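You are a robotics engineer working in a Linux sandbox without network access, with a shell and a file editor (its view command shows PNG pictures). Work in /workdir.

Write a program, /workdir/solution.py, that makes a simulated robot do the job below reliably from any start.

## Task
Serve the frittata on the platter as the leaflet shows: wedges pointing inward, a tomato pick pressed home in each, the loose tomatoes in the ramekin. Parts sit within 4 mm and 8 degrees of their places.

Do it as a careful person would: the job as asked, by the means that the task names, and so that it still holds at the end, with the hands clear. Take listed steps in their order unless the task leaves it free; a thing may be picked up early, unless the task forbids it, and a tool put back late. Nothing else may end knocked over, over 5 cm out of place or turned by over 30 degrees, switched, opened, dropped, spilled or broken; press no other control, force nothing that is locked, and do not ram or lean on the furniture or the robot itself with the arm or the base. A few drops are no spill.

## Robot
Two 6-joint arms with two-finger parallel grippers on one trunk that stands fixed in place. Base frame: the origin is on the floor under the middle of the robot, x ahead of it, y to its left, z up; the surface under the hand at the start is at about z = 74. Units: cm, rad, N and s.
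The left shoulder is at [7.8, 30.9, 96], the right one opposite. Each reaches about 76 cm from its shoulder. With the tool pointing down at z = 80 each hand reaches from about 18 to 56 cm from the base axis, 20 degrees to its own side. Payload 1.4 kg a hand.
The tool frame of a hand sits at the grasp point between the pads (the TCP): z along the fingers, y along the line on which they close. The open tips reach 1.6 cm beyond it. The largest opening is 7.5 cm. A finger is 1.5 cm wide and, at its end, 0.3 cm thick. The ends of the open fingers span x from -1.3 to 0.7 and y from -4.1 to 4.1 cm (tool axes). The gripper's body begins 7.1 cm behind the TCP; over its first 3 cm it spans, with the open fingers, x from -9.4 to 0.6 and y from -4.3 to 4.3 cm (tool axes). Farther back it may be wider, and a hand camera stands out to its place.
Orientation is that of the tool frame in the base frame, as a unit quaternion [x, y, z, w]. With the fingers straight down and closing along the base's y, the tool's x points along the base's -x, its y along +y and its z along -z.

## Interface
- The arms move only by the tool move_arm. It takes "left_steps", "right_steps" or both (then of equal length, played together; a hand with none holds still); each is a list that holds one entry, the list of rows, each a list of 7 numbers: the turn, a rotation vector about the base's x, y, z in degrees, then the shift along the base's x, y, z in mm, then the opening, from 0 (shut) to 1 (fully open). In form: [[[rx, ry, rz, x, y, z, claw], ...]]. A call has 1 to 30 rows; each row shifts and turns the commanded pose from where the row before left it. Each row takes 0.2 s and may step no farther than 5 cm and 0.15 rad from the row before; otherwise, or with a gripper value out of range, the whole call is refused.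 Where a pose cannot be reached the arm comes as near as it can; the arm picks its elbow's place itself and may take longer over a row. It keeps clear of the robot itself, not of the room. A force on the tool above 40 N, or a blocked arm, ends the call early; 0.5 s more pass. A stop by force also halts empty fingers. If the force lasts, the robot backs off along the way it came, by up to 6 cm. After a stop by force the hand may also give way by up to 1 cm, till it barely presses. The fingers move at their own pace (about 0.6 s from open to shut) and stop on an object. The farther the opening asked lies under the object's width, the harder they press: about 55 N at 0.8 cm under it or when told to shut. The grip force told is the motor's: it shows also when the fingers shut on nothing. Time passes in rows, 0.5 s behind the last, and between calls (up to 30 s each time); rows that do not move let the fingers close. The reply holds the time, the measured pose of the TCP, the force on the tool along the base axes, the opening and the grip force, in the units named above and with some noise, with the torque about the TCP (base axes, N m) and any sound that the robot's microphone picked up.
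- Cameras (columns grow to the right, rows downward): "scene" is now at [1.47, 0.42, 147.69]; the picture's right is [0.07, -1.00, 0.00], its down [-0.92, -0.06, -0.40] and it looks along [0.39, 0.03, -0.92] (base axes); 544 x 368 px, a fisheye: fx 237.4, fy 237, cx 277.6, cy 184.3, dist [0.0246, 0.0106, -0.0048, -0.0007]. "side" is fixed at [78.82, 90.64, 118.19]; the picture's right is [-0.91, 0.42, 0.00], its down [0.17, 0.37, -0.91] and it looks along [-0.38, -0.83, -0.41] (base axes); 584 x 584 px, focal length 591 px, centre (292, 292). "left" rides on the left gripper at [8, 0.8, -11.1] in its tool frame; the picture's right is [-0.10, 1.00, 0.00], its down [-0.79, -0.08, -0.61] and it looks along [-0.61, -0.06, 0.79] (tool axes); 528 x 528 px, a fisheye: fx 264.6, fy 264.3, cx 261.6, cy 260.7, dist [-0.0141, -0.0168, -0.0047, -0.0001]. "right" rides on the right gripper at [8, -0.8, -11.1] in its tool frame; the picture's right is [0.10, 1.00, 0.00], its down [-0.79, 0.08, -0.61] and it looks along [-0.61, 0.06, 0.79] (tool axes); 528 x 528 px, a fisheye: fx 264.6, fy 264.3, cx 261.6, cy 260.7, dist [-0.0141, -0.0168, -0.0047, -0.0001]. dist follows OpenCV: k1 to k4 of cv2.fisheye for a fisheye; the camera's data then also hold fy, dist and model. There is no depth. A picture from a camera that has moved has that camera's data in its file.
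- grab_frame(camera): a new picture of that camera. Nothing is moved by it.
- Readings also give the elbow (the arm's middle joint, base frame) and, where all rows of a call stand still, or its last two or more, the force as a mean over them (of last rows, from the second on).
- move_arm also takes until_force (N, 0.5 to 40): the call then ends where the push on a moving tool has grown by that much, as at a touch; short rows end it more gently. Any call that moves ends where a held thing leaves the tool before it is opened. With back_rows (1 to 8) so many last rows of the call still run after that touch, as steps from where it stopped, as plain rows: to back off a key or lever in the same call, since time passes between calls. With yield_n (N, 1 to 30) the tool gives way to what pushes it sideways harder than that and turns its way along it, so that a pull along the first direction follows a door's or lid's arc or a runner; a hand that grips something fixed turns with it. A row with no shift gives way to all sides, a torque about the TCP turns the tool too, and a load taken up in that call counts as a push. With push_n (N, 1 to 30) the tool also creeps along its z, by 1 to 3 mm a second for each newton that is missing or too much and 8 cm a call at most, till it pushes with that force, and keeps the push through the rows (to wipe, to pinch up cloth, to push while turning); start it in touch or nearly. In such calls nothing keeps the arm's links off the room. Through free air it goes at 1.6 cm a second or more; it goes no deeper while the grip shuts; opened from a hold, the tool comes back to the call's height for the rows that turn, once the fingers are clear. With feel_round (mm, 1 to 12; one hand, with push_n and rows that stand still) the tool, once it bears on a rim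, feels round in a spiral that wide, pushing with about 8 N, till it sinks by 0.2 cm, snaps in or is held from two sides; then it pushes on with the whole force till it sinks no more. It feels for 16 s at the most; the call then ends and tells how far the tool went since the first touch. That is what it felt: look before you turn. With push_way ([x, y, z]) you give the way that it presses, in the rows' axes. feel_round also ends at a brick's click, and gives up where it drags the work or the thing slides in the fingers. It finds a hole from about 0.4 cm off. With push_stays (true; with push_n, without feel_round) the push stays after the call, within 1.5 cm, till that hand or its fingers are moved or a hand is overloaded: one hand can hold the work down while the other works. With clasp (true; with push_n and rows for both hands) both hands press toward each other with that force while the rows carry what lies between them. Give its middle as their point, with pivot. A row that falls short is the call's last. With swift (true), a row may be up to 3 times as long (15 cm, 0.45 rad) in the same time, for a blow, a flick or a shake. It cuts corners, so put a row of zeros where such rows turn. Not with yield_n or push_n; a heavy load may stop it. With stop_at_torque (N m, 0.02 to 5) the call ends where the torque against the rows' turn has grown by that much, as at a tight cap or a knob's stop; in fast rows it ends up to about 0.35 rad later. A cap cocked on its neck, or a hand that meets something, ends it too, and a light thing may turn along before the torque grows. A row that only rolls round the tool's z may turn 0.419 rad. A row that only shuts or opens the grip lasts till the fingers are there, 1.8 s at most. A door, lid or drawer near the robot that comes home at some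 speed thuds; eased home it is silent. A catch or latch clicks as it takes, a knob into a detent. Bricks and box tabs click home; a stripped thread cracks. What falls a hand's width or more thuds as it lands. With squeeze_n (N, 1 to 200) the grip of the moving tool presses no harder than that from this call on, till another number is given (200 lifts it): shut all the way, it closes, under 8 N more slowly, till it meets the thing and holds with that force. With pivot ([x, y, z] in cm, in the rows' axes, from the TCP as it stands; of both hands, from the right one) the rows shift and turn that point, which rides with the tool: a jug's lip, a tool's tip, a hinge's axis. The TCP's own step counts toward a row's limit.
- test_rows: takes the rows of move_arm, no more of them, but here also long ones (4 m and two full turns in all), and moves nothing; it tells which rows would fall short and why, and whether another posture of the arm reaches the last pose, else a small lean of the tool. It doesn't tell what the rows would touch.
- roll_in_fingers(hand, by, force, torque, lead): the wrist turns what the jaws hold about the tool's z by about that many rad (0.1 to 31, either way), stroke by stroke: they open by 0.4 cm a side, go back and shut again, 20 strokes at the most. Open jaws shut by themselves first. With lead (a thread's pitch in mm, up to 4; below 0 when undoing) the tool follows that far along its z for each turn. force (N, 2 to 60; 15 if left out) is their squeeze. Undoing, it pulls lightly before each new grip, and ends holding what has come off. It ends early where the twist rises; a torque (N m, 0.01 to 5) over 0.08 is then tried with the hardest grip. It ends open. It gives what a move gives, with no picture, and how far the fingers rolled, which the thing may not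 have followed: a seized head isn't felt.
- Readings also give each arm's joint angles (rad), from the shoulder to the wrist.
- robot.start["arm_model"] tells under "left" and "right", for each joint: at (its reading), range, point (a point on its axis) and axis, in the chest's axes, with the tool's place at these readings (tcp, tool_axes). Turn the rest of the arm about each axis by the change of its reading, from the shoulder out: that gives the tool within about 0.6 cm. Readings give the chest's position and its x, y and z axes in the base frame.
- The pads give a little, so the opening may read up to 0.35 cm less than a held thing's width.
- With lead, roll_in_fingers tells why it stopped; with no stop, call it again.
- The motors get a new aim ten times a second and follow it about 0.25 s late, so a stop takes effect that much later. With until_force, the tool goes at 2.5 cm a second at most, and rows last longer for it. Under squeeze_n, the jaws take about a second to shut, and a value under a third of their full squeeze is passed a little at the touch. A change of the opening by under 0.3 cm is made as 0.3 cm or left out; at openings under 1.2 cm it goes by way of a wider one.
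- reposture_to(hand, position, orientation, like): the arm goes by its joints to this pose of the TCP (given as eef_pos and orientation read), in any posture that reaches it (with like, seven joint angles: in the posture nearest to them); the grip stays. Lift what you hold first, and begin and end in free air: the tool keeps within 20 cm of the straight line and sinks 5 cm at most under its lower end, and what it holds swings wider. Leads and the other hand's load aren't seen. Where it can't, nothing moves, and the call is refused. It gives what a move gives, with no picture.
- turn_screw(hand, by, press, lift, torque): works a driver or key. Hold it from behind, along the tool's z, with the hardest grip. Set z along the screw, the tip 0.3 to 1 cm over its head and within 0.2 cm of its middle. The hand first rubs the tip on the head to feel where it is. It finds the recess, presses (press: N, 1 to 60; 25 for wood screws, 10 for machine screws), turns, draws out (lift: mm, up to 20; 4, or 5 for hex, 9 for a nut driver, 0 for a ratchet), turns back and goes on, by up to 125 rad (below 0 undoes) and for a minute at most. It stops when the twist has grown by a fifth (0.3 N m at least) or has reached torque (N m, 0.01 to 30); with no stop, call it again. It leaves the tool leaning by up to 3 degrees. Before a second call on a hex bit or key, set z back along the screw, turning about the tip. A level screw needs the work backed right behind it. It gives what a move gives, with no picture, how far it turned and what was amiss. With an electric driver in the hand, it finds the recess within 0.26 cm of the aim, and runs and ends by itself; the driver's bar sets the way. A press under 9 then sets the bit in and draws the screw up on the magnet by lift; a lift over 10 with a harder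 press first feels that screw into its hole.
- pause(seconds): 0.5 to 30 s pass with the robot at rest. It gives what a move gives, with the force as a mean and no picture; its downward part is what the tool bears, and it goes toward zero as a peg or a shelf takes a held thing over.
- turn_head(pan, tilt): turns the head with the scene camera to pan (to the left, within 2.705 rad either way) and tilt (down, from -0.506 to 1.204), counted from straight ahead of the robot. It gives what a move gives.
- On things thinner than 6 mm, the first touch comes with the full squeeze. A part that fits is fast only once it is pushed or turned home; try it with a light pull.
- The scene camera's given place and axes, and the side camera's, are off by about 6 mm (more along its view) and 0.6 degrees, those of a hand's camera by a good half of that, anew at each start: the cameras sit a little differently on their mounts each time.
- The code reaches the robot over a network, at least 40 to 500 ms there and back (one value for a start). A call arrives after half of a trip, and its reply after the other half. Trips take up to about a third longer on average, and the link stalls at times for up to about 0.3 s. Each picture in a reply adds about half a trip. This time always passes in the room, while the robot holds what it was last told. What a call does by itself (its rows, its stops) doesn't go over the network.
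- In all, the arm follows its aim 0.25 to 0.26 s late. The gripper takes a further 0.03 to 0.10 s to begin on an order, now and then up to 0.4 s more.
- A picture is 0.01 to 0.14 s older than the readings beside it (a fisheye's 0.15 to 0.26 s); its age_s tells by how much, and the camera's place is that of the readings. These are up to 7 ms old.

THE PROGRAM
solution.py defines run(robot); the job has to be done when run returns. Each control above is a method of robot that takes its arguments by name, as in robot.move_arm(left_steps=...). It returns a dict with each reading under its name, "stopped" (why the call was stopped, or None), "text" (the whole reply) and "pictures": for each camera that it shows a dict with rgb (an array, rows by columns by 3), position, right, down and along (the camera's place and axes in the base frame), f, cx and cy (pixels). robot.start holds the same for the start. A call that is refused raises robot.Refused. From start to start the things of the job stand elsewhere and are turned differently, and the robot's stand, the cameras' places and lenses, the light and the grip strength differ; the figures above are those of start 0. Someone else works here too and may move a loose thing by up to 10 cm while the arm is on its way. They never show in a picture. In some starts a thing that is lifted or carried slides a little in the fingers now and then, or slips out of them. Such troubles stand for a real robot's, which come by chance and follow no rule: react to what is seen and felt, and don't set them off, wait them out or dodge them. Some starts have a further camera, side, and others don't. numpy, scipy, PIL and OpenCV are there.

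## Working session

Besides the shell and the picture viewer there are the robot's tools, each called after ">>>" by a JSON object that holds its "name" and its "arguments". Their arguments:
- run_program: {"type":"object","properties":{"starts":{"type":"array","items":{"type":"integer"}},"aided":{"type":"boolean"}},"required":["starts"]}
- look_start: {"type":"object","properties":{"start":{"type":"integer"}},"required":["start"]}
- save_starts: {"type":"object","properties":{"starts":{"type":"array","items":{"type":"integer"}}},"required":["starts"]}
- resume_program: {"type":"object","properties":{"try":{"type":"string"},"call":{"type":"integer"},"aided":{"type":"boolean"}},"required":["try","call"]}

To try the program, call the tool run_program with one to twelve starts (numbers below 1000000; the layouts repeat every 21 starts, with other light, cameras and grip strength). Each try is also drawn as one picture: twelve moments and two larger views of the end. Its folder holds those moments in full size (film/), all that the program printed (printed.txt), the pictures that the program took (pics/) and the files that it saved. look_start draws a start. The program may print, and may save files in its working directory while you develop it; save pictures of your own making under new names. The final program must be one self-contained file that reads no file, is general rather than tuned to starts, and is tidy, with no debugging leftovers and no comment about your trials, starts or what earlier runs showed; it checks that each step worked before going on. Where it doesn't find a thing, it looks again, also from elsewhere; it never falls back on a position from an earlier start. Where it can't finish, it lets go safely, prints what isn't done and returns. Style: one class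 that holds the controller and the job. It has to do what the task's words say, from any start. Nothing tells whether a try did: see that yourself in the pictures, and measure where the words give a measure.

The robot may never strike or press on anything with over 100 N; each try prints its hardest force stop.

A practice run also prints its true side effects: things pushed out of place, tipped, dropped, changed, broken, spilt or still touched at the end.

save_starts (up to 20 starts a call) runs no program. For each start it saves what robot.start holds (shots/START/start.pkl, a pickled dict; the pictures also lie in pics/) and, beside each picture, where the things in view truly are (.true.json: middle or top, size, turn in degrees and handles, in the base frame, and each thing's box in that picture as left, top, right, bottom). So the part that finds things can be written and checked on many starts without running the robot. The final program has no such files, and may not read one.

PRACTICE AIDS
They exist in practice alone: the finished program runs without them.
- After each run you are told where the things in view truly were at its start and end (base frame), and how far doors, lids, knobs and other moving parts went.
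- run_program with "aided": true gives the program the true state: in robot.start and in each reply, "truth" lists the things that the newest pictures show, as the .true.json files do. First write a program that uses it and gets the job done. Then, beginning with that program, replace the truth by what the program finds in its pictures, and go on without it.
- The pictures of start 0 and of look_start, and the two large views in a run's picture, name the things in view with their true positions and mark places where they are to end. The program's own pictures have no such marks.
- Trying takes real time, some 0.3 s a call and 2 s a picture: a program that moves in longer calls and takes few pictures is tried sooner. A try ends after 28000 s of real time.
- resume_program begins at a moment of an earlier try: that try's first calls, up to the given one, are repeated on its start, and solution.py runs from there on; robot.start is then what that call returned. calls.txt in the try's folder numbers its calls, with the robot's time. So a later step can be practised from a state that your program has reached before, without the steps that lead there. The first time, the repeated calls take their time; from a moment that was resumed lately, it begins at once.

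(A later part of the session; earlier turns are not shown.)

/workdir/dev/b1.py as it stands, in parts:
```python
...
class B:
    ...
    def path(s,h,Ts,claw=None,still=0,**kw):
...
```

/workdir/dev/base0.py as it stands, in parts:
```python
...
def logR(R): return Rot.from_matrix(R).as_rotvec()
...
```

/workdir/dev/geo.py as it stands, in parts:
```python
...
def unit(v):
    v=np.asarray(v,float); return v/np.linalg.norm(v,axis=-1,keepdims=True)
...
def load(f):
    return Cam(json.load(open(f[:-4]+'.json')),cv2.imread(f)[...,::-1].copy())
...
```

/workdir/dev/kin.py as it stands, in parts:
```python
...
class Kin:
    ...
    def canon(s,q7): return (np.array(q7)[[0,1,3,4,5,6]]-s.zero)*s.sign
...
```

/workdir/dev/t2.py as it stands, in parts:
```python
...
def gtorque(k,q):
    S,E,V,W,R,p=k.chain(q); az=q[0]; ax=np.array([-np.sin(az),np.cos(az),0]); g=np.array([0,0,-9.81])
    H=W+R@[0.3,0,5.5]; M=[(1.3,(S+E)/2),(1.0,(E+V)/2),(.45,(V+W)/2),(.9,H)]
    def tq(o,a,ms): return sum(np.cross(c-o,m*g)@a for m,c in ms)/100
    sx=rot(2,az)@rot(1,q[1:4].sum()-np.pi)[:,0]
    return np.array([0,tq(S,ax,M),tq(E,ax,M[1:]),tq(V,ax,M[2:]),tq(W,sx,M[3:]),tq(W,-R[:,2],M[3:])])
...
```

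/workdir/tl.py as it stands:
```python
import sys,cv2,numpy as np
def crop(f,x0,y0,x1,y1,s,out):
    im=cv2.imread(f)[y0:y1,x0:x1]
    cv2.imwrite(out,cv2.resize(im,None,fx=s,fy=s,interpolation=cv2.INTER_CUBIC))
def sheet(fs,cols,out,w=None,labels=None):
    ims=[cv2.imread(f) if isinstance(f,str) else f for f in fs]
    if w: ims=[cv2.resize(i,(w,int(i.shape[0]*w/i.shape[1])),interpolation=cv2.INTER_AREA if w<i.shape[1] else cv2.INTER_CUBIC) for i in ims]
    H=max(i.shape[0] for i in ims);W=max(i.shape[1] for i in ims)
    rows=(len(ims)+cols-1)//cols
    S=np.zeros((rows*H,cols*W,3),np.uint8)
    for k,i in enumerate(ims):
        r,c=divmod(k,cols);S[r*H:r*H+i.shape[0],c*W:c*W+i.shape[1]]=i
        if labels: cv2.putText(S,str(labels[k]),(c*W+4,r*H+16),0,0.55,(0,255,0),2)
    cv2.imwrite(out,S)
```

View /workdir/v/a.png

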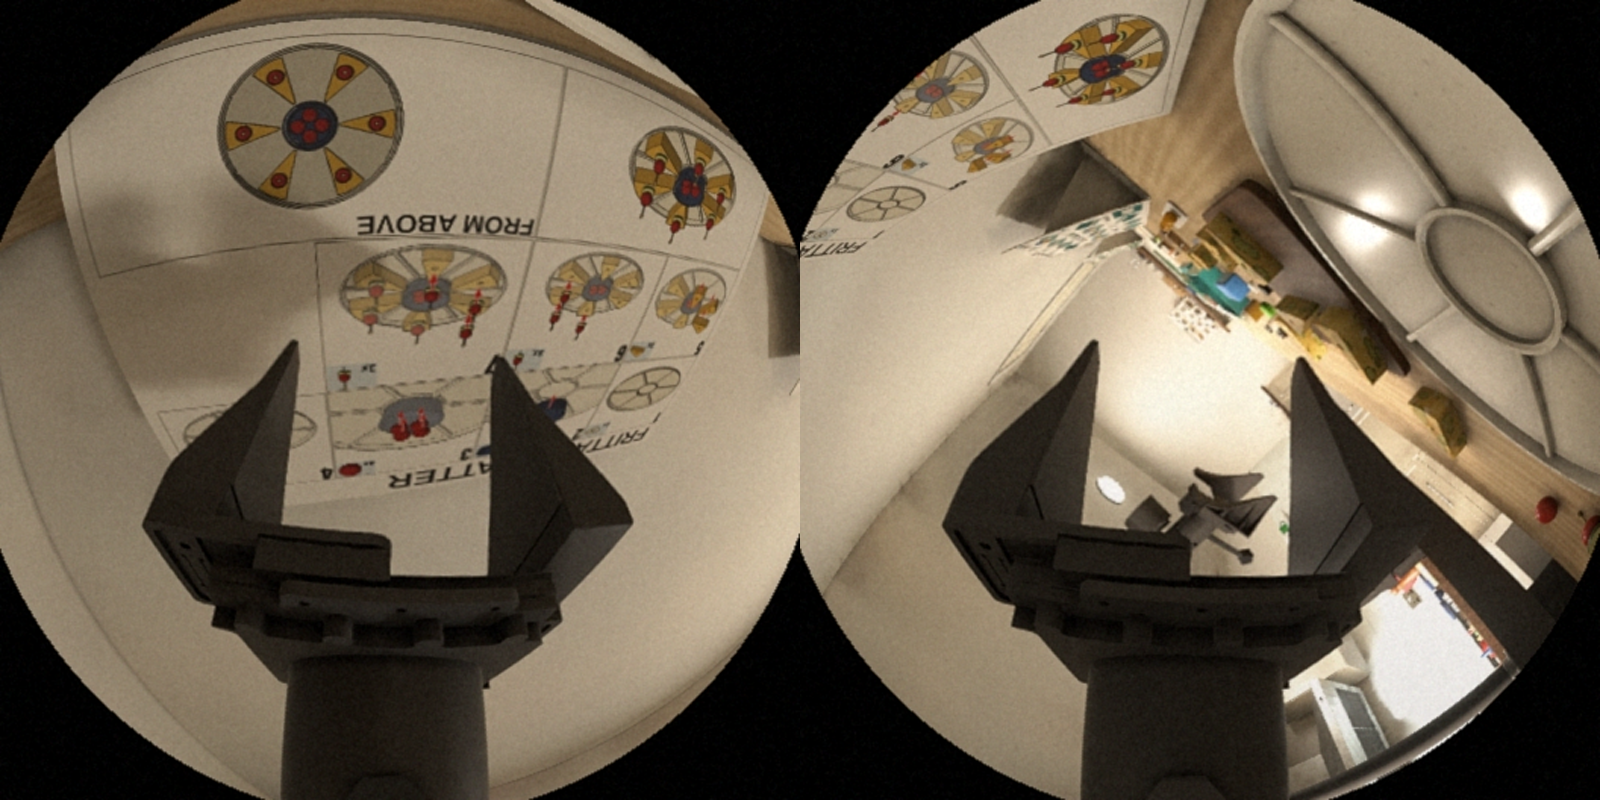

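```bash
cd /workdir; cat > dev/b2.py <<'EOF'
from t2 import *
import time
H=('left','right')
def grasp_R(z,x):
    z=unit(z); x=unit(np.asarray(x,float)-z*np.dot(x,z)); return np.c_[x,np.cross(z,x),z]
def pol(az,el=0):
    a,e=np.radians([az,el]); return np.array([np.cos(a)*np.cos(e),np.sin(a)*np.cos(e),np.sin(e)])
class B:
    def __init__(s,robot,M=None):
        s.r=robot; s.last=dict(robot.start); d0=pickle.load(open('/workdir/shots/0/start.pkl','rb'))
        s.k={h:Kin(d0,h) for h in H}; s.M=M or pickle.load(open('/workdir/dev/M0.pkl','rb'))
        s.cmd={h:s.pose(h) for h in H}; s.claw={h:1. for h in H}; s.log=[]; s.pics=[]
        d=np.array([.006,.03,.02,.022,.019,.016]); s.lag={h:np.array([-d,d]) for h in H}; s.dir={h:np.zeros(6) for h in H}; s.truth=robot.start.get('truth')
    def pose(s,h): return T4(Rot.from_quat(s.last[h+'_orientation']).as_matrix(),s.last[h+'_eef_pos'])
    def ik(s,h,T): return s.k[h].ik(T[:3,:3],T[:3,3])
    def q(s,h): return s.ik(h,s.pose(h))[0]
    def qc(s,h): return s.ik(h,s.cmd[h])[0]
    def err(s,h,q):
        x=s.M[h][1]; return x[:6]+x[12:18]*gtorque(s.k[h],q)+x[18:24]*s.dir[h]
    def true(s,h):
        q=s.q(h); return s.k[h].fk(q+s.err(h,q))
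    def solve(s,h,T):
        qt,m,l=s.ik(h,T); q=qt
        if m<.05 or l<0: print('UNREACH',h,T[:3,3],m,l)
        for _ in range(3): q=qt-s.err(h,q)
        return q
    def send(s,h,qs,claw=None,still=0,**kw):
        if claw is not None: s.claw[h]=claw
        C=s.cmd[h]; rows=[]; k=s.k[h]; prev=s.qc(h)
        for q in qs:
            q=np.clip(q,k.lo+.005,k.hi-.005); q[2]=max(q[2],.06); n=1
            while True:
                Ts=[k.fk(prev+(q-prev)*i/n) for i in range(n+1)]
                if all(np.linalg.norm(a[:3,3]-b[:3,3])<4.5 and np.linalg.norm(logR(a[:3,:3]@b[:3,:3].T))<.145 for a,b in zip(Ts,Ts[1:])): break
                n+=1
            for T in Ts[1:]:
                rows.append([float(x) for x in [*np.degrees(logR(T[:3,:3]@C[:3,:3].T)),*(10*(T[:3,3]-C[:3,3])),s.claw[h]]]); C=T
            prev=q
        rows+=[[0.]*6+[float(s.claw[h])]]*still
        while rows:
            s.last=s.r.move_arm(**{h+'_steps':[rows[:30]]},**kw); rows=rows[30:]
            if s.last['stopped']: print('STOP',s.last['stopped'],'|',s.last['text'][:300]); C=s.pose(h); break
        s.cmd[h]=C
        if s.last.get('truth'): s.truth=s.last['truth']
    def follow(s,h,qs,still=2,**kw):
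        q=q0=s.q(h); lag=s.qc(h)-q; out=[]; d=np.zeros(6)
        for w in qs:
            e=w-q; mv=np.abs(e)>.0012; d=np.where(mv,np.sign(e),d); lag=np.where(d>0,s.lag[h][1],np.where(d<0,s.lag[h][0],lag)); q=np.where(mv,w,q); out.append(q+lag)
        s.send(h,out,still=still,**kw); q1=s.q(h); L=s.qc(h)-q1
        s.dir[h]=np.where(d!=0,d,s.dir[h]); s.log.append(dict(h=h,q0=q0,qt=q,q=q1,qc=s.qc(h),d=d,n=len(qs),F=s.last[h+'_ft_force']))
        if not s.last['stopped'] and not s.__dict__.get('touch'):
            for j in range(6):
                if d[j] and L[j]*d[j]>0: s.lag[h][int(d[j]>0),j]=L[j]
    def jmove(s,h,T,**kw):
        q0=s.q(h); s.follow(h,[s.solve(h,T)],**kw)
    def line(s,h,T,step=2.,**kw):
        C=s.true(h); d=T[:3,3]-C[:3,3]; w=logR(T[:3,:3]@C[:3,:3].T); n=int(max(1,np.ceil(np.linalg.norm(d)/step),np.ceil(np.linalg.norm(w)/.1)))
        s.follow(h,[s.solve(h,T4(rv(w*i/n)@C[:3,:3],C[:3,3]+d*i/n)) for i in range(1,n+1)],**kw)
    def settle(s,h,T,tol=.08,n=4):
        es=[]
        for i in range(n+1):
            e=s.true(h)[:3,3]-T[:3,3]; es.append(round(float(np.linalg.norm(e)),2))
            if es[-1]<tol or i==n: break
            s.follow(h,[s.solve(h,T)])
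        return es
    def grip(s,h,claw,force=None,still=1):
        s.send(h,[],claw=claw,still=still,**({} if force is None else dict(squeeze_n=force))); return s.last[h+'_finger_gap'],s.last[h+'_gripper_force']
    def grab(s,c):
        r=s.r.grab_frame(camera=c)
        d=dict(cam=c,pic=r['pictures'][c],truth=r.get('truth'),read={k:v for k,v in s.last.items() if k not in('pictures','truth','text','arm_model')})
        if c in s.cmd: d['qc']=s.qc(c); d['q']=s.q(c); d['T']=s.true(c)
        if r.get('truth'): s.truth=r['truth']
        s.pics.append(d); return d
    def thing(s,name,near):
        t=min([t for t in s.truth if name in t['name']],key=lambda t:np.linalg.norm(np.array(t['centre'])-near)); return np.array(t['centre']),t['yaw'],t['tilt']
    def save(s): pickle.dump(dict(log=s.log,pics=s.pics,start=dict(s.r.start)),open('log.pkl','wb'))
def up(T,d): return T4(T[:3,:3],T[:3,3]+(np.array([0,0,d]) if np.isscalar(d) else d))
def at(R,p,local=(.3,0,1.6)): return T4(R,np.array(p,float)-R@local)
EOF
cat > solution.py <<'EOF'
import sys; sys.path.insert(0,'/workdir/dev')
from b2 import *
def run(robot):
    b=B(robot); L,Rr=H
    try:
        c,yaw,_=b.thing('wedge',[36,16.8,75]); e=pol(yaw)
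        R=grasp_R([0,0,-1],-e); T=at(R,c+e*1.0+[0,0,-.8])
        b.jmove(L,up(T,8)); print('settle',b.settle(L,up(T,8))); b.grab(L)
        b.line(L,T); print('settle',b.settle(L,T)); b.grab(L)
        print('grip',b.grip(L,0,5),b.last['clock']); print(b.last['text']); b.grab(L); print(b.thing('wedge',c))
        b.line(L,up(T,6)); b.grab(L); print(b.thing('wedge',c+[0,0,6]),b.last['left_finger_gap'],b.last['left_gripper_force'])
        e2=pol(150); c2=np.array([56.5,1,75.7])+9*e2; R=grasp_R([0,0,-1],e2); 
        R=grasp_R([0,0,-1],-e)@rot(2,np.radians(33)); T=at(R,c2+e2*-1.0+[0,0,-.8])
        T=at(grasp_R([0,0,-1],-e),c+e*1.0+[0,0,-.8])
        b.line(L,up(T,1)); print('settle',b.settle(L,up(T,1))); print(b.thing('wedge',c),b.last['left_ft_force'])
        b.line(L,T,step=.3); print(b.thing('wedge',c),b.last['left_ft_force']); print('open',b.grip(L,1)); b.line(L,up(T,12)); b.grab(L); print(b.thing('wedge',c))
        b.jmove(L,T4(ori(0,0),[28,35,92]))
        c,yaw,tilt=b.thing('pick',[36,-4.1,75]); e=pol(yaw)
        R=grasp_R([0,0,-1],-e if b.ik(Rr,T4(grasp_R([0,0,-1],-e),c))[2]>.1 else e); T=at(R,c,(-.1,0,.7)); print(R[:,0],b.ik(Rr,T))
        b.jmove(Rr,up(T,7),claw=.6); print('settle',b.settle(Rr,up(T,7))); b.grab(Rr)
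        b.line(Rr,T); print('settle',b.settle(Rr,T)); b.grab(Rr)
        print('grip',b.grip(Rr,0,3),b.last['clock']); b.grab(Rr); print(b.thing('pick',c))
        b.line(Rr,up(T,6)); b.grab(Rr); b.grab('side'); print(b.thing('pick',c+[0,0,6]),b.last['right_finger_gap'])
        for f in (2,1): print(f,b.grip(Rr,0,f,still=10),b.thing('pick',c+[0,0,6]))
        print(b.grip(Rr,0,30,still=5),b.thing('pick',c+[0,0,6])); b.grab(Rr)
        b.line(Rr,T); print(b.grip(Rr,.6)); b.line(Rr,up(T,6)); b.grab(Rr); print(b.thing('pick',c))
        kn=c+3.37*pol(yaw,90-tilt); T=at(R,kn,(.15,0,1.35))
        b.line(Rr,up(T,2),claw=.3); b.settle(Rr,up(T,2)); b.line(Rr,T,step=.5);print('settle',b.settle(Rr,T,n=1)); b.grab(Rr)
        print('grip',b.grip(Rr,0,3)); b.grab(Rr); b.line(Rr,up(T,10),step=1); b.grab(Rr); b.grab('side'); print(b.thing('pick',c+[0,0,8]),b.last['right_finger_gap'])
        for f in (2,1): print(f,b.grip(Rr,0,f,still=10),b.thing('pick',c+[0,0,8]))
        b.grab(Rr)
    finally: b.save()
EOF
```

```text
(no output)
```

>>> {"name": "run_program", "arguments": {"starts": [0], "aided": true}}

```text
start 0: the program ran to its end; ended at 113 s after 65 calls; force stops 0; side effects: none; picture: runs/007_start0/film.png
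truly, at the start (base frame, cm): serving platter middle [56.5, 1.0, 74.8], turned -90.0 degrees; salad ramekin middle [66.4, -20.9, 75.7], turned -93.0 degrees; salad tomato middle [32.6, 2.7, 75.2], turned 36.0 degrees; salad tomato middle [58.1, -42.7, 75.2], turned -22.0 degrees; salad tomato middle [44.0, -23.8, 75.8], turned 71.0 degrees; salad tomato middle [34.3, -22.5, 75.2], turned -154.0 degrees; frittata wedge middle [59.6, 46.8, 75.3], turned -39.0 degrees; frittata wedge middle [36.0, 16.8, 75.3], turned 3.0 degrees; frittata wedge middle [47.2, 22.0, 76.5], turned 0.0 degrees; frittata wedge middle [44.1, 40.5, 76.5], turned 3.0 degrees; frittata wedge middle [60.4, 30.0, 76.5], turned 180.0 degrees; frittata wedge middle [50.1, 31.3, 76.5], turned 103.0 degrees; tomato pick middle [36.0, -4.1, 75.2], turned 122.0 degrees; tomato pick middle [74.5, -30.0, 75.2], turned -27.0 degrees; tomato pick middle [31.9, -41.7, 75.2], turned -117.0 degrees; tomato pick middle [45.3, -43.2, 75.2], turned 87.0 degrees
truly, at the end (base frame, cm): serving platter middle [56.5, 1.0, 74.8], turned -90.0 degrees; salad ramekin middle [66.4, -20.9, 75.7], turned -93.0 degrees; salad tomato middle [32.6, 2.7, 75.2], turned 36.0 degrees; salad tomato middle [58.1, -42.7, 75.2], turned -22.0 degrees; salad tomato middle [44.0, -23.8, 75.8], turned 71.0 degrees; salad tomato middle [34.3, -22.5, 75.2], turned -154.0 degrees; frittata wedge middle [59.6, 46.8, 75.3], turned -39.0 degrees; frittata wedge middle [35.6, 16.9, 75.3], turned 3.0 degrees; frittata wedge middle [47.2, 22.0, 76.5], turned 0.0 degrees; frittata wedge middle [44.1, 40.5, 76.5], turned 3.0 degrees; frittata wedge middle [60.4, 30.0, 76.5], turned 180.0 degrees; frittata wedge middle [50.1, 31.3,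 76.5], turned 103.0 degrees; tomato pick middle [37.5, -4.2, 75.2], turned 88.0 degrees; tomato pick middle [74.5, -30.0, 75.2], turned -27.0 degrees; tomato pick middle [31.9, -41.7, 75.2], turned -117.0 degrees; tomato pick middle [45.3, -43.2, 75.2], turned 87.0 degrees
settle [1.03, 0.51, 0.25, 0.12, 0.57]
settle [0.36, 0.15, 0.13, 0.03]
grip (4.68, 8.3) 20.4
clock: 20.4
left_eef_pos: [37.36, 17.05, 76.05]
left_orientation: [-0.016, 1.0, 0.002, -0.012]
left_ft_force: [-6.3, 1.8, 1.7]
left_mean force: [-6.21, 1.46, 1.58]
left_wrist_torque: [0.09, -0.08, 0.07]
left_finger_gap: 4.68
left_gripper_force: 8.3
left_joint angles: [0.342, 0.707, 0.0, 1.796, 0.663, 1.567, 0.375]
left_elbow: [24.0, 23.59, 116.11]
right_eef_pos: [31.87, -23.18, 99.98]
right_orientation: [-0.004, 1.0, 0.011, 0.003]
right_ft_force: [0.5, 0.2, 0.2]
right_mean force: [0.07, -0.04, -0.08]
right_wrist_torque: [-0.02, 0.0, -0.01]
right_finger_gap: 7.5
right_gripper_force: 0.0
right_joint angles: [0.211, 0.14, 0.0, 1.597, 1.396, 1.55, 0.202]
right_elbow: [11.5, -28.79, 122.09]
left joints allow a turn about the tool's z of: [2.443, -1.745]
chest position: [-0.01, 0.01, 95.99]
chest axes: [[1.0, 0.0, 0.0], [0.0, 1.0, 0.0], [0.0, 0.0, 1.0]]
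head pan, tilt: [0.07, 1.164]
(array([36. , 16.8, 75.3]), 3.0, 0)
(array([36.1, 16.8, 81.6]), 3.0, 1) 4.68 7.8
settle [0.43, 0.13, 0.22, 0.07]
(array([35.9, 16.9, 76.3]), 3.0, 1) [7.2, -1.8, -3.1]
(array([35.6, 16.9, 75.3]), 3.0, 1) [1.1, -0.4, 2.9]
open (7.5, 0.1)
(array([35.6, 16.9, 75.3]), 3.0, 0)
[ 0.53 -0.85  0.  ] (array([ 0.82,  0.77,  1.45,  0.93, -0.  ,  1.31]), np.float64(12.91413375774711), np.float64(0.7472910015149803))
settle [0.41, 0.53, 0.29, 0.25, 0.22]
settle [0.71, 0.74, 0.25, 0.22, 0.32]
grip (2.35, 2.1) 63.0
(array([36. , -4.3, 75.2]), 174.0, 96)
(array([35.9, -4.5, 81.2]), 171.0, 96) 2.35
2 (2.35, 2.2) (array([36. , -4.5, 81.2]), 171.0, 96)
1 (2.35, 1.8) (array([36. , -4.5, 81.3]), 172.0, 96)
(2.04, 25.5) (array([36.1, -4.4, 81.3]), 172.0, 96)
(4.45, 0.1)
(array([36.6, -4.1, 75.2]), 175.0, 99)
settle [0.16, 0.17]
grip (1.29, 2.1)
(array([37.5, -4.2, 75.2]), 88.0, 96) 0.0
2 (0.0, 0.1) (array([37.5, -4.2, 75.2]), 88.0, 96)
1 (0.0, 0.0) (array([37.5, -4.2, 75.2]), 88.0, 96)
```

```bash
cd /workdir; cat > sh.py <<'EOF'
import sys,glob,cv2,numpy as np
from tl import sheet
run=sorted(glob.glob('runs/%s*'%sys.argv[1]))[-1]; fs=[f for f in sorted(glob.glob(run+'/pics/*.png')) if '/000_' not in f]
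a=sys.argv[2:]; o=dict(x.split('=') for x in a)
if 'cam' in o: fs=[f for f in fs if o['cam'] in f.split('/')[-1]]
if 'i' in o: fs=[fs[i] for i in eval('list(%s)'%o['i']) if i<len(fs)]
ims=[]
for f in fs:
    im=cv2.imread(f)
    if 'side' in f and 'sc' in o: x0,y0,x1,y1=eval(o['sc']); im=im[y0:y1,x0:x1]
    elif 'c' in o and 'side' not in f and 'scene' not in f: x0,y0,x1,y1=eval(o['c']); im=im[y0:y1,x0:x1]
    ims.append((255*(im/255.)**float(o.get('g',.75))).astype(np.uint8))
sheet(ims,int(o.get('n',4)),'v/a.png',w=int(o.get('w',400)),labels=[f.split('/')[-1][:-4] for f in fs]); print(len(fs))
EOF
python sh.py 007 c=112,80,412,330 sc=150,130,450,380 n=5 w=360; python -c "
import pickle,numpy as np
np.set_printoptions(precision=0,suppress=True,linewidth=200)
L=pickle.load(open('runs/007_start0/log.pkl','rb'))['log']
for l in L: print(l['h'][0],l['n'],'want',(l['qt']-l['q0'])*1e3,'err',(l['q']-l['qt'])*1e3,'lag',(l['qc']-l['q'])*1e3)
"
```

```text
17
l 1 want [-804.  432.    4. -423.  -23.  820.] err [-1. 30.  1. -9. -6. -5.] lag [ -5.  -0.  19. -13. -13.  21.]
l 1 want [ -1. -30.   0.   9.   4.   6.] err [ 2. 13.  1. -2.  2.  4.] lag [ -6. -43.  18.  24.  17.  17.]
l 1 want [ -2. -14.  -2.   3.   3.  -4.] err [ 0. -0. -9.  6. -1. -6.] lag [ -7. -43. -11.  18.  18. -10.]
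l 1 want [ 0.  0.  9. -6.  0.  6.] err [-1. -2. -1.  1.  2.  1.] lag [ -6. -41.  20. -14.  17.  16.]
l 1 want [ 0.  2.  2. -2.  0.  0.] err [ 0. 16.  1.  1.  1. -0.] lag [ -6.  14.  19. -15.  15.  16.]
l 4 want [   0.  148.   96. -263.   -1.    0.] err [-3. -4.  3. 12. -2.  3.] lag [ -3.  19.  16. -27. -11.  13.]
l 1 want [  3.   4.  -3. -12.  -3.  -3.] err [  3.  -5.   4. -10.   3.  -3.] lag [  3.  24. -15. -17. -14.  -7.]
l 1 want [ 3.  5. -5. 10. -3.  2.] err [-1. -3.  4.  2.  2.  6.] lag [  4.  27. -19.  17. -16.  10.]
l 1 want [ 0.  3. -4.  0. -2. -5.] err [-0.  0. -1.  2.  2.  3.] lag [  4.  26. -18.  15. -18. -10.]
l 3 want [   0. -130.  -61.  191.    0.   -2.] err [  1. -14.   5.  -5.   1.  -1.] lag [  2. -30. -22.  22. -17.  -9.]
l 3 want [  -1.  118.   52. -158.   -1.    0.] err [-4.  9.  4. -6.  0. -1.] lag [ -3.  17.  12. -12. -18.  -8.]
l 1 want [-2. -9. -4.  5.  0.  0.] err [  1.   7. -11.   7.  -0.   0.] lag [ -4. -37. -12.  15. -17.  -9.]
l 1 want [-1. -7. 10. -6.  0.  0.] err [ 0.  3. -8.  2.  0. -3.] lag [ -4. -40.  20. -14. -18.  -6.]
l 1 want [ 0. -3.  9. -3.  0.  4.] err [-1. -2. -0.  2.  1. -1.] lag [ -3. -38.  20. -16. -19.  11.]
l 4 want [  0.  26.   7. -33.   0.   1.] err [-0. -6.  9.  3. -0. -1.] lag [ -3.  23.  11. -19. -18.  12.]
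l 6 want [   0. -213. -192.  405.    0.    0.] err [  2. -16.  12.  -4.  -2.   2.] lag [ -5. -22. -24.  19. -16.  10.]
l 1 want [ 533. -426.  391.   50.    2. -587.] err [ -7.   9.   0. -11.  15.  11.] lag [ 11. -31.  11.  30.   4. -21.]
r 1 want [ 602.  511.  -24. -446.  -25. 1518.] err [ -1.  19. -15.   5.  -1.   6.] lag [  7.  11.  -5. -27. -18.  10.]
r 1 want [  3. -18.  14.  -5.  -3.  -3.] err [-1. 14. -3. -5. -1.  1.] lag [  8. -44.  23. -22. -17. -17.]
r 1 want [  1. -16.   4.   5.   0.  -7.] err [ -2. -10.   7.   3.  -2.   7.] lag [ 10. -34.  15.  19. -15. -24.]
r 1 want [ 2. 10. -7. -2.  3. -7.] err [-1. -8.  6. -9.  4. -2.] lag [ 11.  19. -11. -13.  15. -22.]
r 1 want [ 0. 10. -7.  8.  4.  2.] err [ 1. -8.  5.  1. -2.  4.] lag [  9.  27. -16.  19.  17.   6.]
r 4 want [   0.  144.   74. -216.    1.    1.] err [ 6. -2. 13. 11. -3. -6.] lag [  3.  28.   3. -23.  20.  12.]
r 1 want [ -6.   2. -11. -11.   4.   6.] err [ 1. -0.  9. 13. -2. -6.] lag [ -7.  29. -25. -36.  22.  18.]
r 1 want [ -5.   0. -11. -13.   2.   6.] err [  3.   1.   3. -13.   0.  -2.] lag [-10.  28. -28. -23.  22.  20.]
r 1 want [-3.  0. -3. 13.  0.  2.] err [-2.  1. -5. -0.  5.  6.] lag [ -8.  27. -23.  19.  17.  14.]
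r 1 want [ 2. -2.  5.  0. -5. -6.] err [  9.  -4.   2.  -3.  -1. -11.] lag [  2. -30.   1.  22. -16. -12.]
r 3 want [  -5. -118.  -62.  184.   -6.   10.] err [-0. -1.  5.  0. -0. -4.] lag [ -8. -29. -28.  19. -16.  19.]
r 4 want [  -3.  123.   60. -184.    0.   10.] err [ -3.   9. -17.  -7.   1.   5.] lag [ -5.  20.  17. -16. -17.  14.]
r 4 want [   3. -128.  -44.  188.    0.   -8.] err [-2. -0. -5. -4.  1. -1.] lag [  4. -29. -23.  23. -17. -11.]
r 3 want [ 87. 112.  -7. -99.   0. -87.] err [ -1.  -3. -11.   0.  -1.   5.] lag [  4.  23. -12. -16. -16. -16.]
r 1 want [ 0.  5. 11.  0.  0. -5.] err [ 1. -1. -0.  3. -3. -8.] lag [  4.  23.  18. -19. -14.  -8.]
r 1 want [ 0.  0.  2. -4.  3.  8.] err [ 0.  1. -1.  3.  3. -3.] lag [  4.  22.  19. -19.  19.  17.]
r 1 want [ 0.  0.  0. -3.  4.  9.] err [ 1. -0.  4. -1. -4. -3.] lag [  3.  23.  14. -19.  23.  19.]
r 1 want [ 0.  0. -3.  0.  4.  3.] err [-0. -0.  4. -3.  6.  7.] lag [  3.  23. -16. -16.  17.  12.]
r 4 want [  0.  43.   9. -54.  -6.  -7.] err [ 3. -0. -4.  9. -7.  4.] lag [  1.  23.  22. -28.  -9. -12.]
r 1 want [ -3.   0.   5.  -9.   0. -10.] err [-1. -1. -3.  6. -2.  0.] lag [ -5.  24.  25. -34.  -8. -13.]
r 10 want [  -5. -173. -134.  300.    3.    6.] err [ 0.  7. -5. 20.  2.  2.] lag [ -5. -36. -11.   3.  15.  10.]
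```

View /workdir/v/a.png

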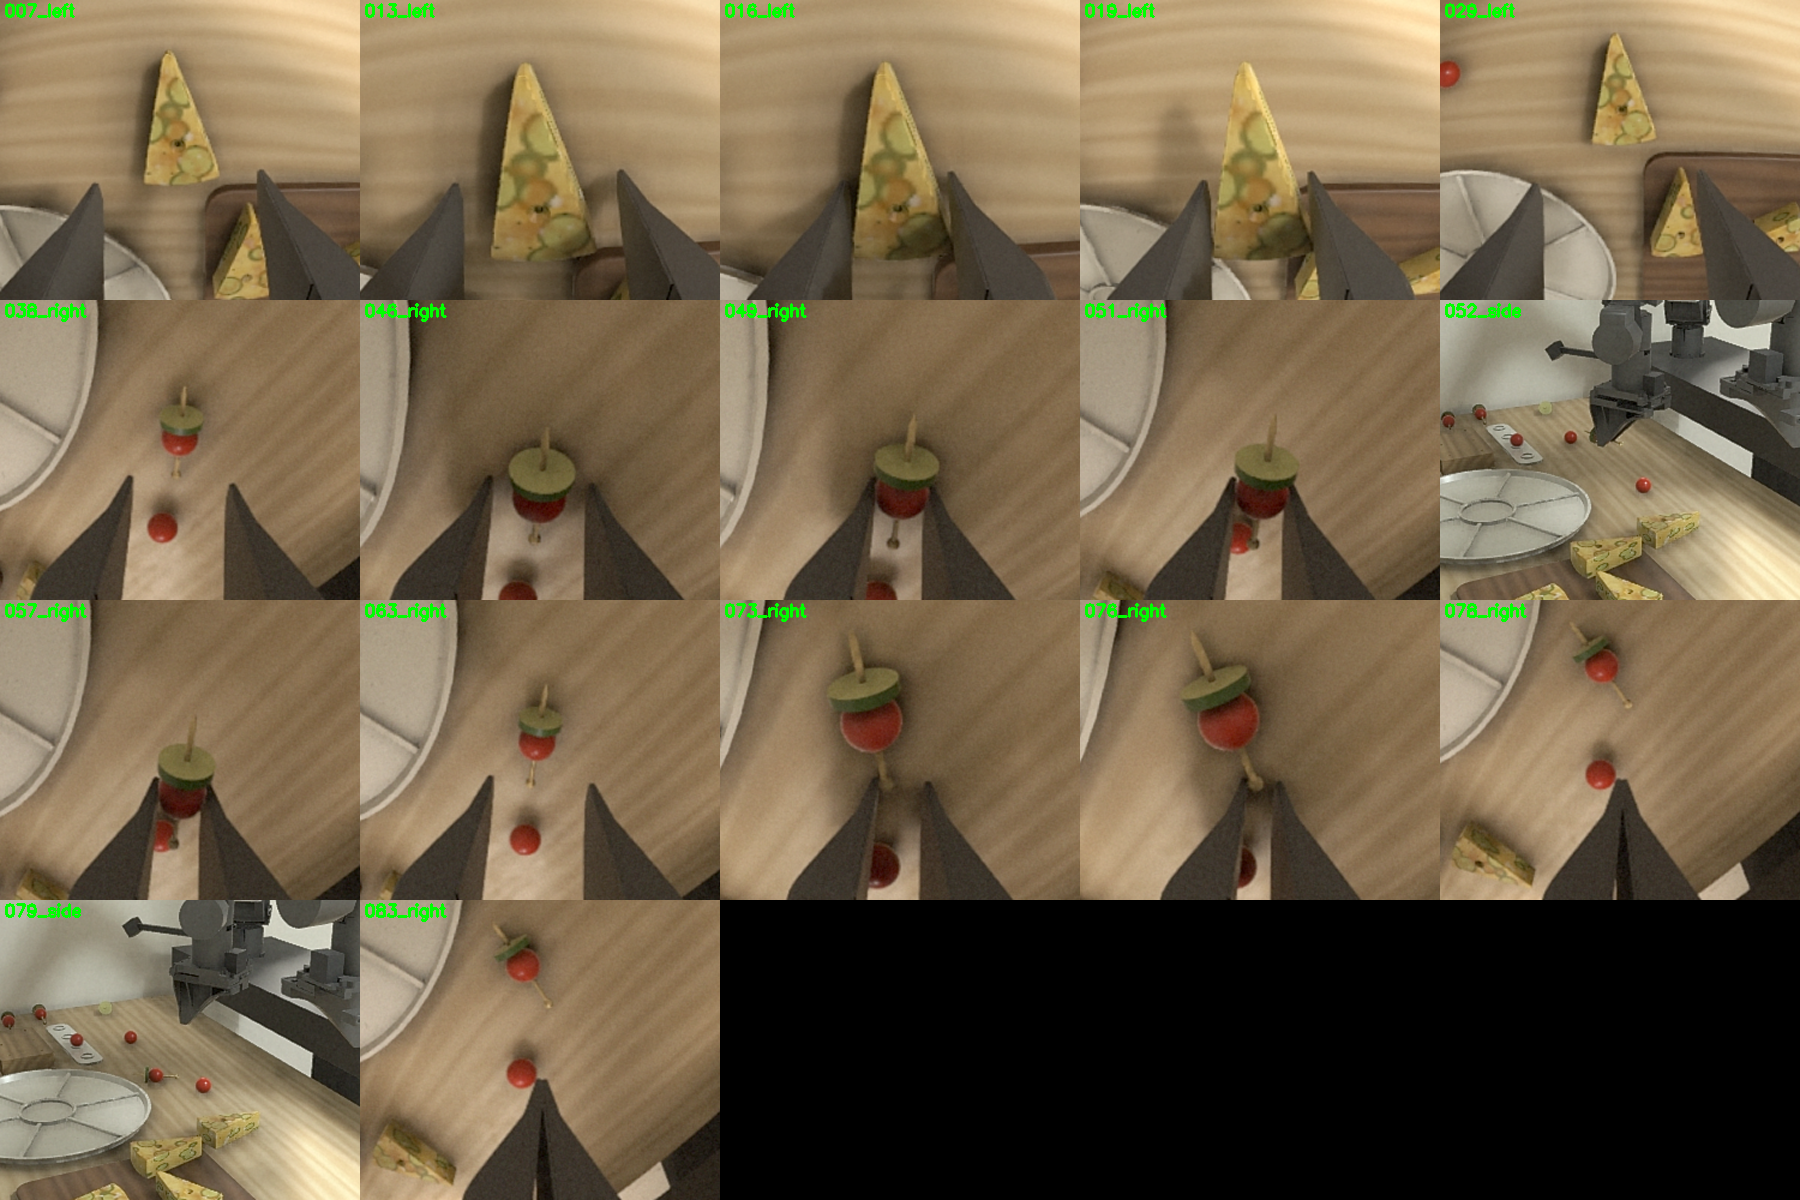

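```bash
cd /workdir; cat > solution.py <<'EOF'
import sys; sys.path.insert(0,'/workdir/dev')
from b2 import *
def run(robot):
    b=B(robot); rng=np.random.default_rng(0); out=[]
    try:
        h='right'; k=b.k[h]
        for p,R in (([40,-15,88],ori(20,0,0,20)),([58,-15,90],ori(15,35,0,-20)),([30,-25,86],ori(0,-10,20,60))):
            qb=k.ik(R,np.array(p,float))[0]; b.follow(h,[qb]); d0=np.array([[-.006,-.035,-.022,-.02,-.018,-.014],[.006,.025,.018,.02,.018,.014]])
            for i in range(36):
                amp=[.04,.012,.04][i%3]; q0=b.q(h); qt=(qb if amp>.02 else q0)+rng.normal(0,amp,6); e=qt-q0; lag=np.where(e>0,d0[1],d0[0])
                n=[8,5,8][i%3]; t=np.arange(0,n+1)/n; s=1-(1-t)**2*(1+2*t) if i%3<2 else t
                b.send(h,[q0+e*x+lag for x in s],still=1); q1=b.q(h); j1=k.canon(b.last[h+'_joint angles']); F=b.last[h+'_ft_force']
                b.send(h,[],still=3)
                out.append(dict(kind=i%3,q0=q0,qt=qt,qc=b.qc(h),q1=q1,q2=b.q(h),j1=j1,F=F,tau=gtorque(k,q1)))
    finally: pickle.dump(out,open('fr.pkl','wb'))
EOF
```

```text
(no output)
```

>>> {"name": "run_program", "arguments": {"starts": [0,2]}}

```text
start 0: the program ran to its end; ended at 477 s after 219 calls; force stops 0; side effects: none; picture: runs/008_start0/film.png
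truly, at the start (base frame, cm): serving platter middle [56.5, 1.0, 74.8], turned -90.0 degrees; salad ramekin middle [66.4, -20.9, 75.7], turned -93.0 degrees; salad tomato middle [32.6, 2.7, 75.2], turned 36.0 degrees; salad tomato middle [58.1, -42.7, 75.2], turned -22.0 degrees; salad tomato middle [44.0, -23.8, 75.8], turned 71.0 degrees; salad tomato middle [34.3, -22.5, 75.2], turned -154.0 degrees; frittata wedge middle [59.6, 46.8, 75.3], turned -39.0 degrees; frittata wedge middle [36.0, 16.8, 75.3], turned 3.0 degrees; frittata wedge middle [47.2, 22.0, 76.5], turned 0.0 degrees; frittata wedge middle [44.1, 40.5, 76.5], turned 3.0 degrees; frittata wedge middle [60.4, 30.0, 76.5], turned 180.0 degrees; frittata wedge middle [50.1, 31.3, 76.5], turned 103.0 degrees; tomato pick middle [36.0, -4.1, 75.2], turned 122.0 degrees; tomato pick middle [74.5, -30.0, 75.2], turned -27.0 degrees; tomato pick middle [31.9, -41.7, 75.2], turned -117.0 degrees; tomato pick middle [45.3, -43.2, 75.2], turned 87.0 degrees
truly, at the end (base frame, cm): serving platter middle [56.5, 1.0, 74.8], turned -90.0 degrees; salad ramekin middle [66.4, -20.9, 75.7], turned -93.0 degrees; salad tomato middle [32.6, 2.7, 75.2], turned 36.0 degrees; salad tomato middle [58.1, -42.7, 75.2], turned -22.0 degrees; salad tomato middle [44.0, -23.8, 75.8], turned 71.0 degrees; salad tomato middle [34.3, -22.5, 75.2], turned -154.0 degrees; frittata wedge middle [59.6, 46.8, 75.3], turned -39.0 degrees; frittata wedge middle [36.0, 16.8, 75.3], turned 3.0 degrees; frittata wedge middle [47.2, 22.0, 76.5], turned 0.0 degrees; frittata wedge middle [44.1, 40.5, 76.5], turned 3.0 degrees; frittata wedge middle [60.4, 30.0, 76.5], turned 180.0 degrees; frittata wedge middle [50.1, 31.3,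 76.5], turned 103.0 degrees; tomato pick middle [36.0, -4.1, 75.2], turned 122.0 degrees; tomato pick middle [74.5, -30.0, 75.2], turned -27.0 degrees; tomato pick middle [31.9, -41.7, 75.2], turned -117.0 degrees; tomato pick middle [45.3, -43.2, 75.2], turned 87.0 degrees

start 2: the program ran to its end; ended at 453 s after 219 calls; force stops 0; side effects: none; picture: runs/008_start2/film.png
truly, at the start (base frame, cm): serving platter middle [56.5, -9.0, 74.8], turned -90.0 degrees; salad ramekin middle [72.1, -37.5, 75.7], turned 57.0 degrees; salad tomato middle [38.9, -13.2, 75.2], turned -94.0 degrees; salad tomato middle [34.1, -28.8, 75.2], turned -178.0 degrees; salad tomato middle [63.5, -49.9, 75.2], turned 36.0 degrees; salad tomato middle [33.1, -34.7, 75.2], turned -100.0 degrees; frittata wedge middle [34.8, 4.1, 75.3], turned -66.0 degrees; frittata wedge middle [70.5, 20.3, 75.3], turned -116.0 degrees; frittata wedge middle [37.9, 18.9, 75.3], turned 81.0 degrees; frittata wedge middle [48.8, 20.1, 76.5], turned 90.0 degrees; frittata wedge middle [59.8, 13.7, 76.5], turned 155.0 degrees; frittata wedge middle [58.0, 37.5, 75.3], turned 154.0 degrees; tomato pick middle [47.6, -40.4, 75.2], turned -85.0 degrees; tomato pick middle [66.9, -27.8, 75.2], turned -75.0 degrees; tomato pick middle [30.7, -48.4, 75.2], turned -165.0 degrees; tomato pick middle [39.2, -26.3, 75.2], turned 79.0 degrees
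truly, at the end (base frame, cm): serving platter middle [56.5, -9.0, 74.8], turned -90.0 degrees; salad ramekin middle [72.1, -37.5, 75.7], turned 57.0 degrees; salad tomato middle [38.9, -13.2, 75.2], turned -94.0 degrees; salad tomato middle [34.1, -28.8, 75.2], turned -178.0 degrees; salad tomato middle [63.5, -49.9, 75.2], turned 36.0 degrees; salad tomato middle [33.1, -34.7, 75.2], turned -100.0 degrees; frittata wedge middle [34.8, 4.1, 75.3], turned -66.0 degrees; frittata wedge middle [70.5, 20.3, 75.3], turned -116.0 degrees; frittata wedge middle [37.9, 18.9, 75.3], turned 81.0 degrees; frittata wedge middle [48.8, 20.1, 76.5], turned 90.0 degrees; frittata wedge middle [59.8, 13.7, 76.5], turned 155.0 degrees; frittata wedge middle [58.0, 37.5, 75.3], turned 154.0 degrees; tomato pick middle [47.6, -40.4, 75.2], turned -85.0 degrees; tomato pick middle [66.9, -27.8, 75.2], turned -75.0 degrees; tomato pick middle [30.7, -48.4, 75.2], turned -165.0 degrees; tomato pick middle [39.2, -26.3, 75.2], turned 79.0 degrees
```

```bash
cd /workdir; cat > dev/f1.py <<'EOF'
import pickle,numpy as np,cv2
np.set_printoptions(precision=1,suppress=True,linewidth=200)
ims=[]
for r in ('008_start0','008_start2'):
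    D=pickle.load(open('../runs/%s/fr.pkl'%r,'rb')); G={k:np.array([d[k] for d in D]) for k in D[0]}
    print('creep',np.std(G['q2']-G['q1'],0)*1e3,'joint noise',np.std(G['j1']-G['q1'],0)*1e3,np.mean(G['j1']-G['q1'],0)*1e3)
    lag=(G['qc']-G['q1'])*1e3; mv=(G['q1']-G['q0'])*1e3
    for p in range(3):
        sl=(np.arange(len(D))//36==p)&(G['kind']<2)
        print(r,p,G['tau'][sl].mean(0),' '.join('[%.0f~%.1f %.0f~%.1f]'%tuple(f(lag[sl&(s*mv[:,j]>3),j]) for s in(-1,1) for f in(np.mean,np.std)) for j in range(6)))
    row=[]
    for j in range(6):
        im=np.full((400,300,3),255,np.uint8); im[200]=0; im[:,150]=0
        for y in range(0,400,40): im[y,::4]=128
        for i in range(len(D)): cv2.circle(im,(int(150+np.clip(mv[i,j],-95,95)*1.5),int(200-lag[i,j]*4)),3,[(0,0,255),(0,160,0),(255,0,0)][i//36],-1 if G['kind'][i]<2 else 1)
        row.append(im)
    ims.append(np.hstack(row))
cv2.imwrite('../v/a.png',np.vstack(ims))
EOF
cd dev; python f1.py
```

```text
creep [0.8 1.3 1.4 1.9 1.3 1.2] joint noise [0.7 1.1 1.5 1.4 1.1 0.9] [-0.1  0.2 -0.3  0.   0.3  0. ]
008_start0 0 [ 0.   8.8  4.4 -0.   0.  -0. ] [-5~1.2 6~2.3] [-36~2.5 26~2.7] [-21~4.0 17~4.3] [-21~2.9 13~3.8] [-20~2.0 18~2.4] [-17~3.5 11~2.1]
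008_start0 1 [ 0.  10.2  5.2  0.7 -0.   0. ] [-5~1.2 6~1.9] [-38~2.3 29~1.7] [-23~5.0 13~3.0] [-18~4.8 21~4.9] [-20~2.0 19~3.5] [-16~2.1 11~2.1]
008_start0 2 [ 0.   5.6  3.8 -0.2 -0.1  0. ] [-5~2.4 8~3.2] [-27~2.4 20~2.8] [-21~2.8 12~3.1] [-17~2.4 19~4.1] [-19~2.5 20~1.4] [-18~3.4 10~3.9]
creep [0.6 1.1 1.5 1.6 1.3 1.3] joint noise [0.8 1.  1.3 1.3 1.1 1. ] [-0.1  0.1  0.  -0.   0.2  0. ]
008_start2 0 [ 0.   8.8  4.4 -0.   0.  -0. ] [-7~1.4 8~2.6] [-33~2.3 24~3.2] [-20~5.0 14~2.8] [-17~3.1 17~2.8] [-16~1.1 15~1.4] [-13~1.7 14~1.3]
008_start2 1 [ 0.  10.3  5.2  0.7 -0.   0. ] [-6~0.9 7~1.7] [-40~1.7 24~2.2] [-17~4.7 18~4.0] [-23~4.7 16~4.4] [-17~3.4 15~2.8] [-12~1.9 15~2.2]
008_start2 2 [ 0.   5.6  3.8 -0.2 -0.1  0. ] [-4~2.1 8~2.5] [-26~2.1 16~2.6] [-18~2.0 14~1.5] [-15~2.9 16~2.3] [-14~2.5 19~2.2] [-14~2.0 14~2.3]
```

View /workdir/v/a.png

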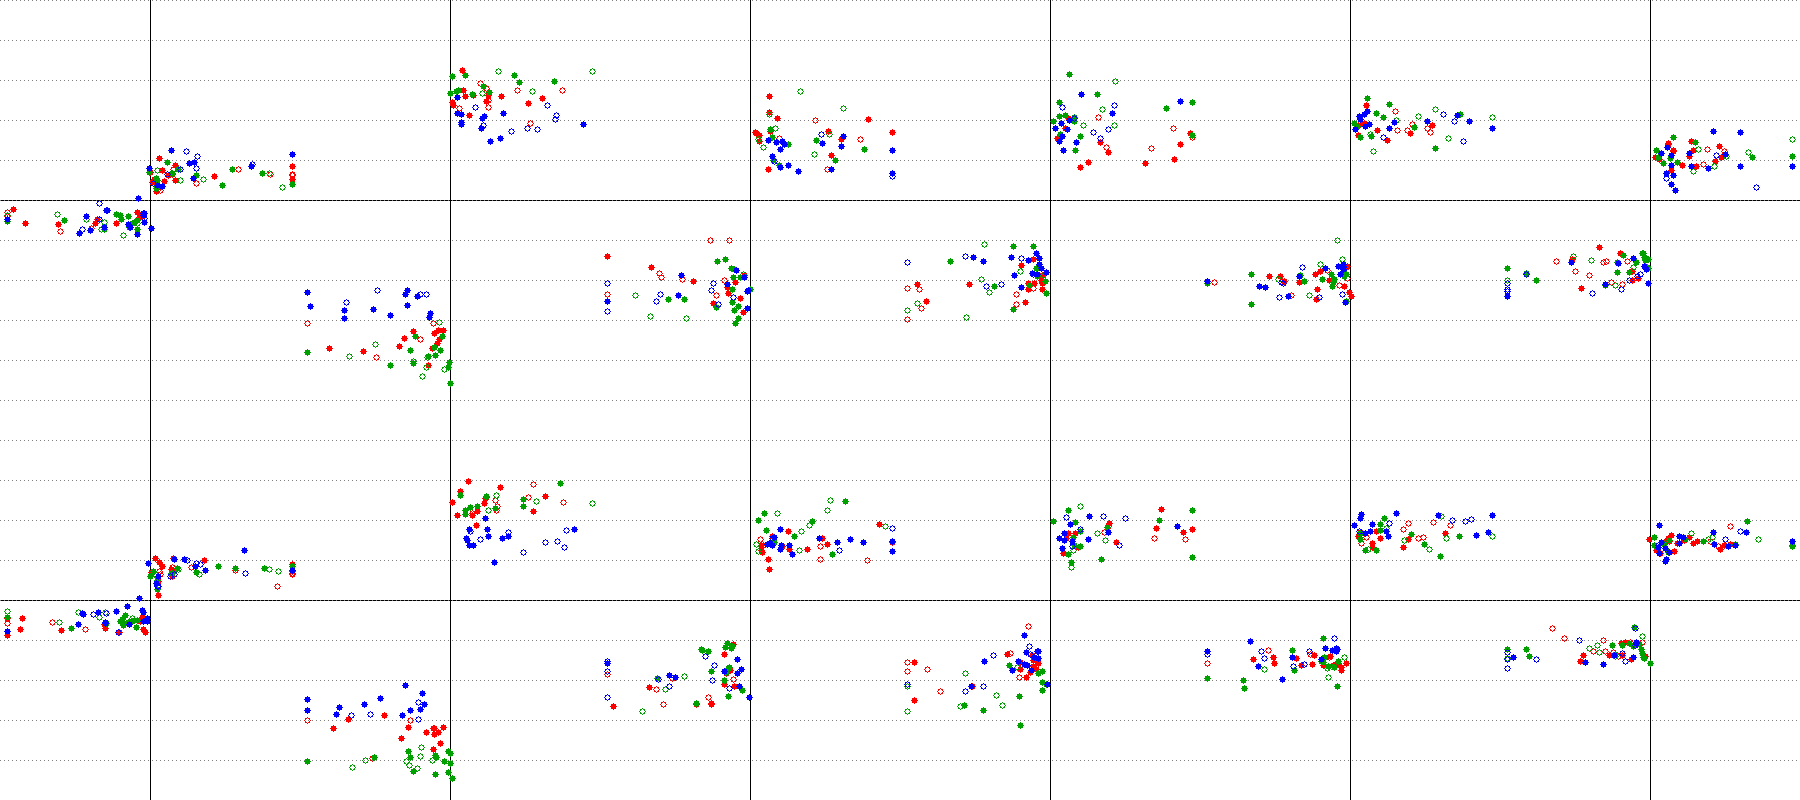

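```bash
cd /workdir/dev; cat > f2.py <<'EOF'
from t2 import *
k=Kin(pickle.load(open('../shots/0/start.pkl','rb')),'right')
for r in ('008_start0','008_start2'):
    D=pickle.load(open('../runs/%s/fr.pkl'%r,'rb')); G={k:np.array([d[k] for d in D]) for k in D[0]}
    q=(G['q1']+G['q2'])/2; lag=(G['qc']-q)*1e3; mv=(G['q1']-G['q0'])*1e3; sg=np.sign(G['qt']-G['q0']); E=np.zeros_like(lag)
    for j in range(6):
        A=np.c_[np.ones(len(D)),sg[:,j],G['tau'][:,j],np.abs(G['tau'][:,j])*sg[:,j]]; ok=np.abs(mv[:,j])>3
        x=np.linalg.solve(A[ok].T@A[ok]+np.diag([0,0,1,1]),A[ok].T@lag[ok,j]); E[:,j]=lag[:,j]-A@x
        best=[]
        for w in np.arange(5,700,1.):
            Bm=np.c_[np.sin(w*q[ok,j]),np.cos(w*q[ok,j]),np.sin(w*q[ok,j])*sg[ok,j],np.cos(w*q[ok,j])*sg[ok,j]]; c=np.linalg.lstsq(Bm,E[ok,j],rcond=None)[0]; best.append((np.std(E[ok,j]-Bm@c),w,c))
        print(j,x,'%.1f'%E[ok,j].std(),min(best,key=lambda a:a[0]))
    print(np.corrcoef(E.T)[1:4,1:4])
    P=np.array([k.fk(a+e/1e3)[:3,3]-k.fk(a)[:3,3] for a,e in zip(q,E)])*10
    for kd in range(3): print('cart mm',kd,P[G['kind']==kd].std(0))
EOF
python f2.py
```

```text
0 [0.74 5.76 0.   0.  ] 2.2 (np.float64(1.9577872550870585), np.float64(699.0), array([-0.52,  0.67,  0.03,  0.97]))
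1 [-0.68  9.61 -0.45  2.32] 2.7 (np.float64(2.5530757277871357), np.float64(189.0), array([ 0.45, -1.3 , -0.2 ,  0.2 ]))
2 [-6.41  8.66  0.66  2.06] 4.4 (np.float64(4.097792264490315), np.float64(545.0), array([ 0.69,  2.05,  0.7 , -0.43]))
3 [-1.3  17.66  1.63  3.26] 4.5 (np.float64(3.8944099404090835), np.float64(18.0), array([ 2.22, -1.58, -0.85, -0.51]))
4 [-0.67 19.11 -0.43  0.93] 2.6 (np.float64(2.4274125243695988), np.float64(368.0), array([ 0.74, -0.96, -0.55, -0.44]))
5 [-3.66 14.   -0.25  0.02] 3.0 (np.float64(2.7631262380613157), np.float64(22.0), array([-0.67,  0.97,  0.61,  0.43]))
[[ 1.   -0.54  0.26]
 [-0.54  1.   -0.68]
 [ 0.26 -0.68  1.  ]]
cart mm 0 [0.78 0.67 0.83]
cart mm 1 [1.05 0.89 0.88]
cart mm 2 [0.76 0.83 1.41]
0 [1.  6.1 0.  0. ] 1.9 (np.float64(1.8060307245524327), np.float64(179.0), array([-0.21, -0.81,  0.51, -0.01]))
1 [-3.21  7.31 -0.34  2.41] 2.6 (np.float64(2.2537876507822743), np.float64(29.0), array([-1.45,  0.27,  0.08,  1.1 ]))
2 [-9.03 13.08  1.57  0.86] 3.7 (np.float64(3.3826752159066666), np.float64(480.0), array([-1.77,  0.98,  0.87, -0.12]))
3 [-0.42 16.03 -3.75  3.51] 3.7 (np.float64(3.3733186607662815), np.float64(394.0), array([-0.59,  1.43, -0.8 , -1.21]))
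4 [ 0.49 15.7  -6.12  0.41] 2.4 (np.float64(2.172214046584559), np.float64(9.0), array([-0.43, -0.67, -1.25, -0.06]))
5 [ 0.98 13.21 -0.07  0.  ] 2.1 (np.float64(1.9429771594249168), np.float64(226.0), array([-1.16,  0.05, -0.18,  0.42]))
[[ 1.   -0.68  0.39]
 [-0.68  1.   -0.6 ]
 [ 0.39 -0.6   1.  ]]
cart mm 0 [0.77 0.71 0.68]
cart mm 1 [0.69 0.8  0.77]
cart mm 2 [0.91 0.51 0.92]
```

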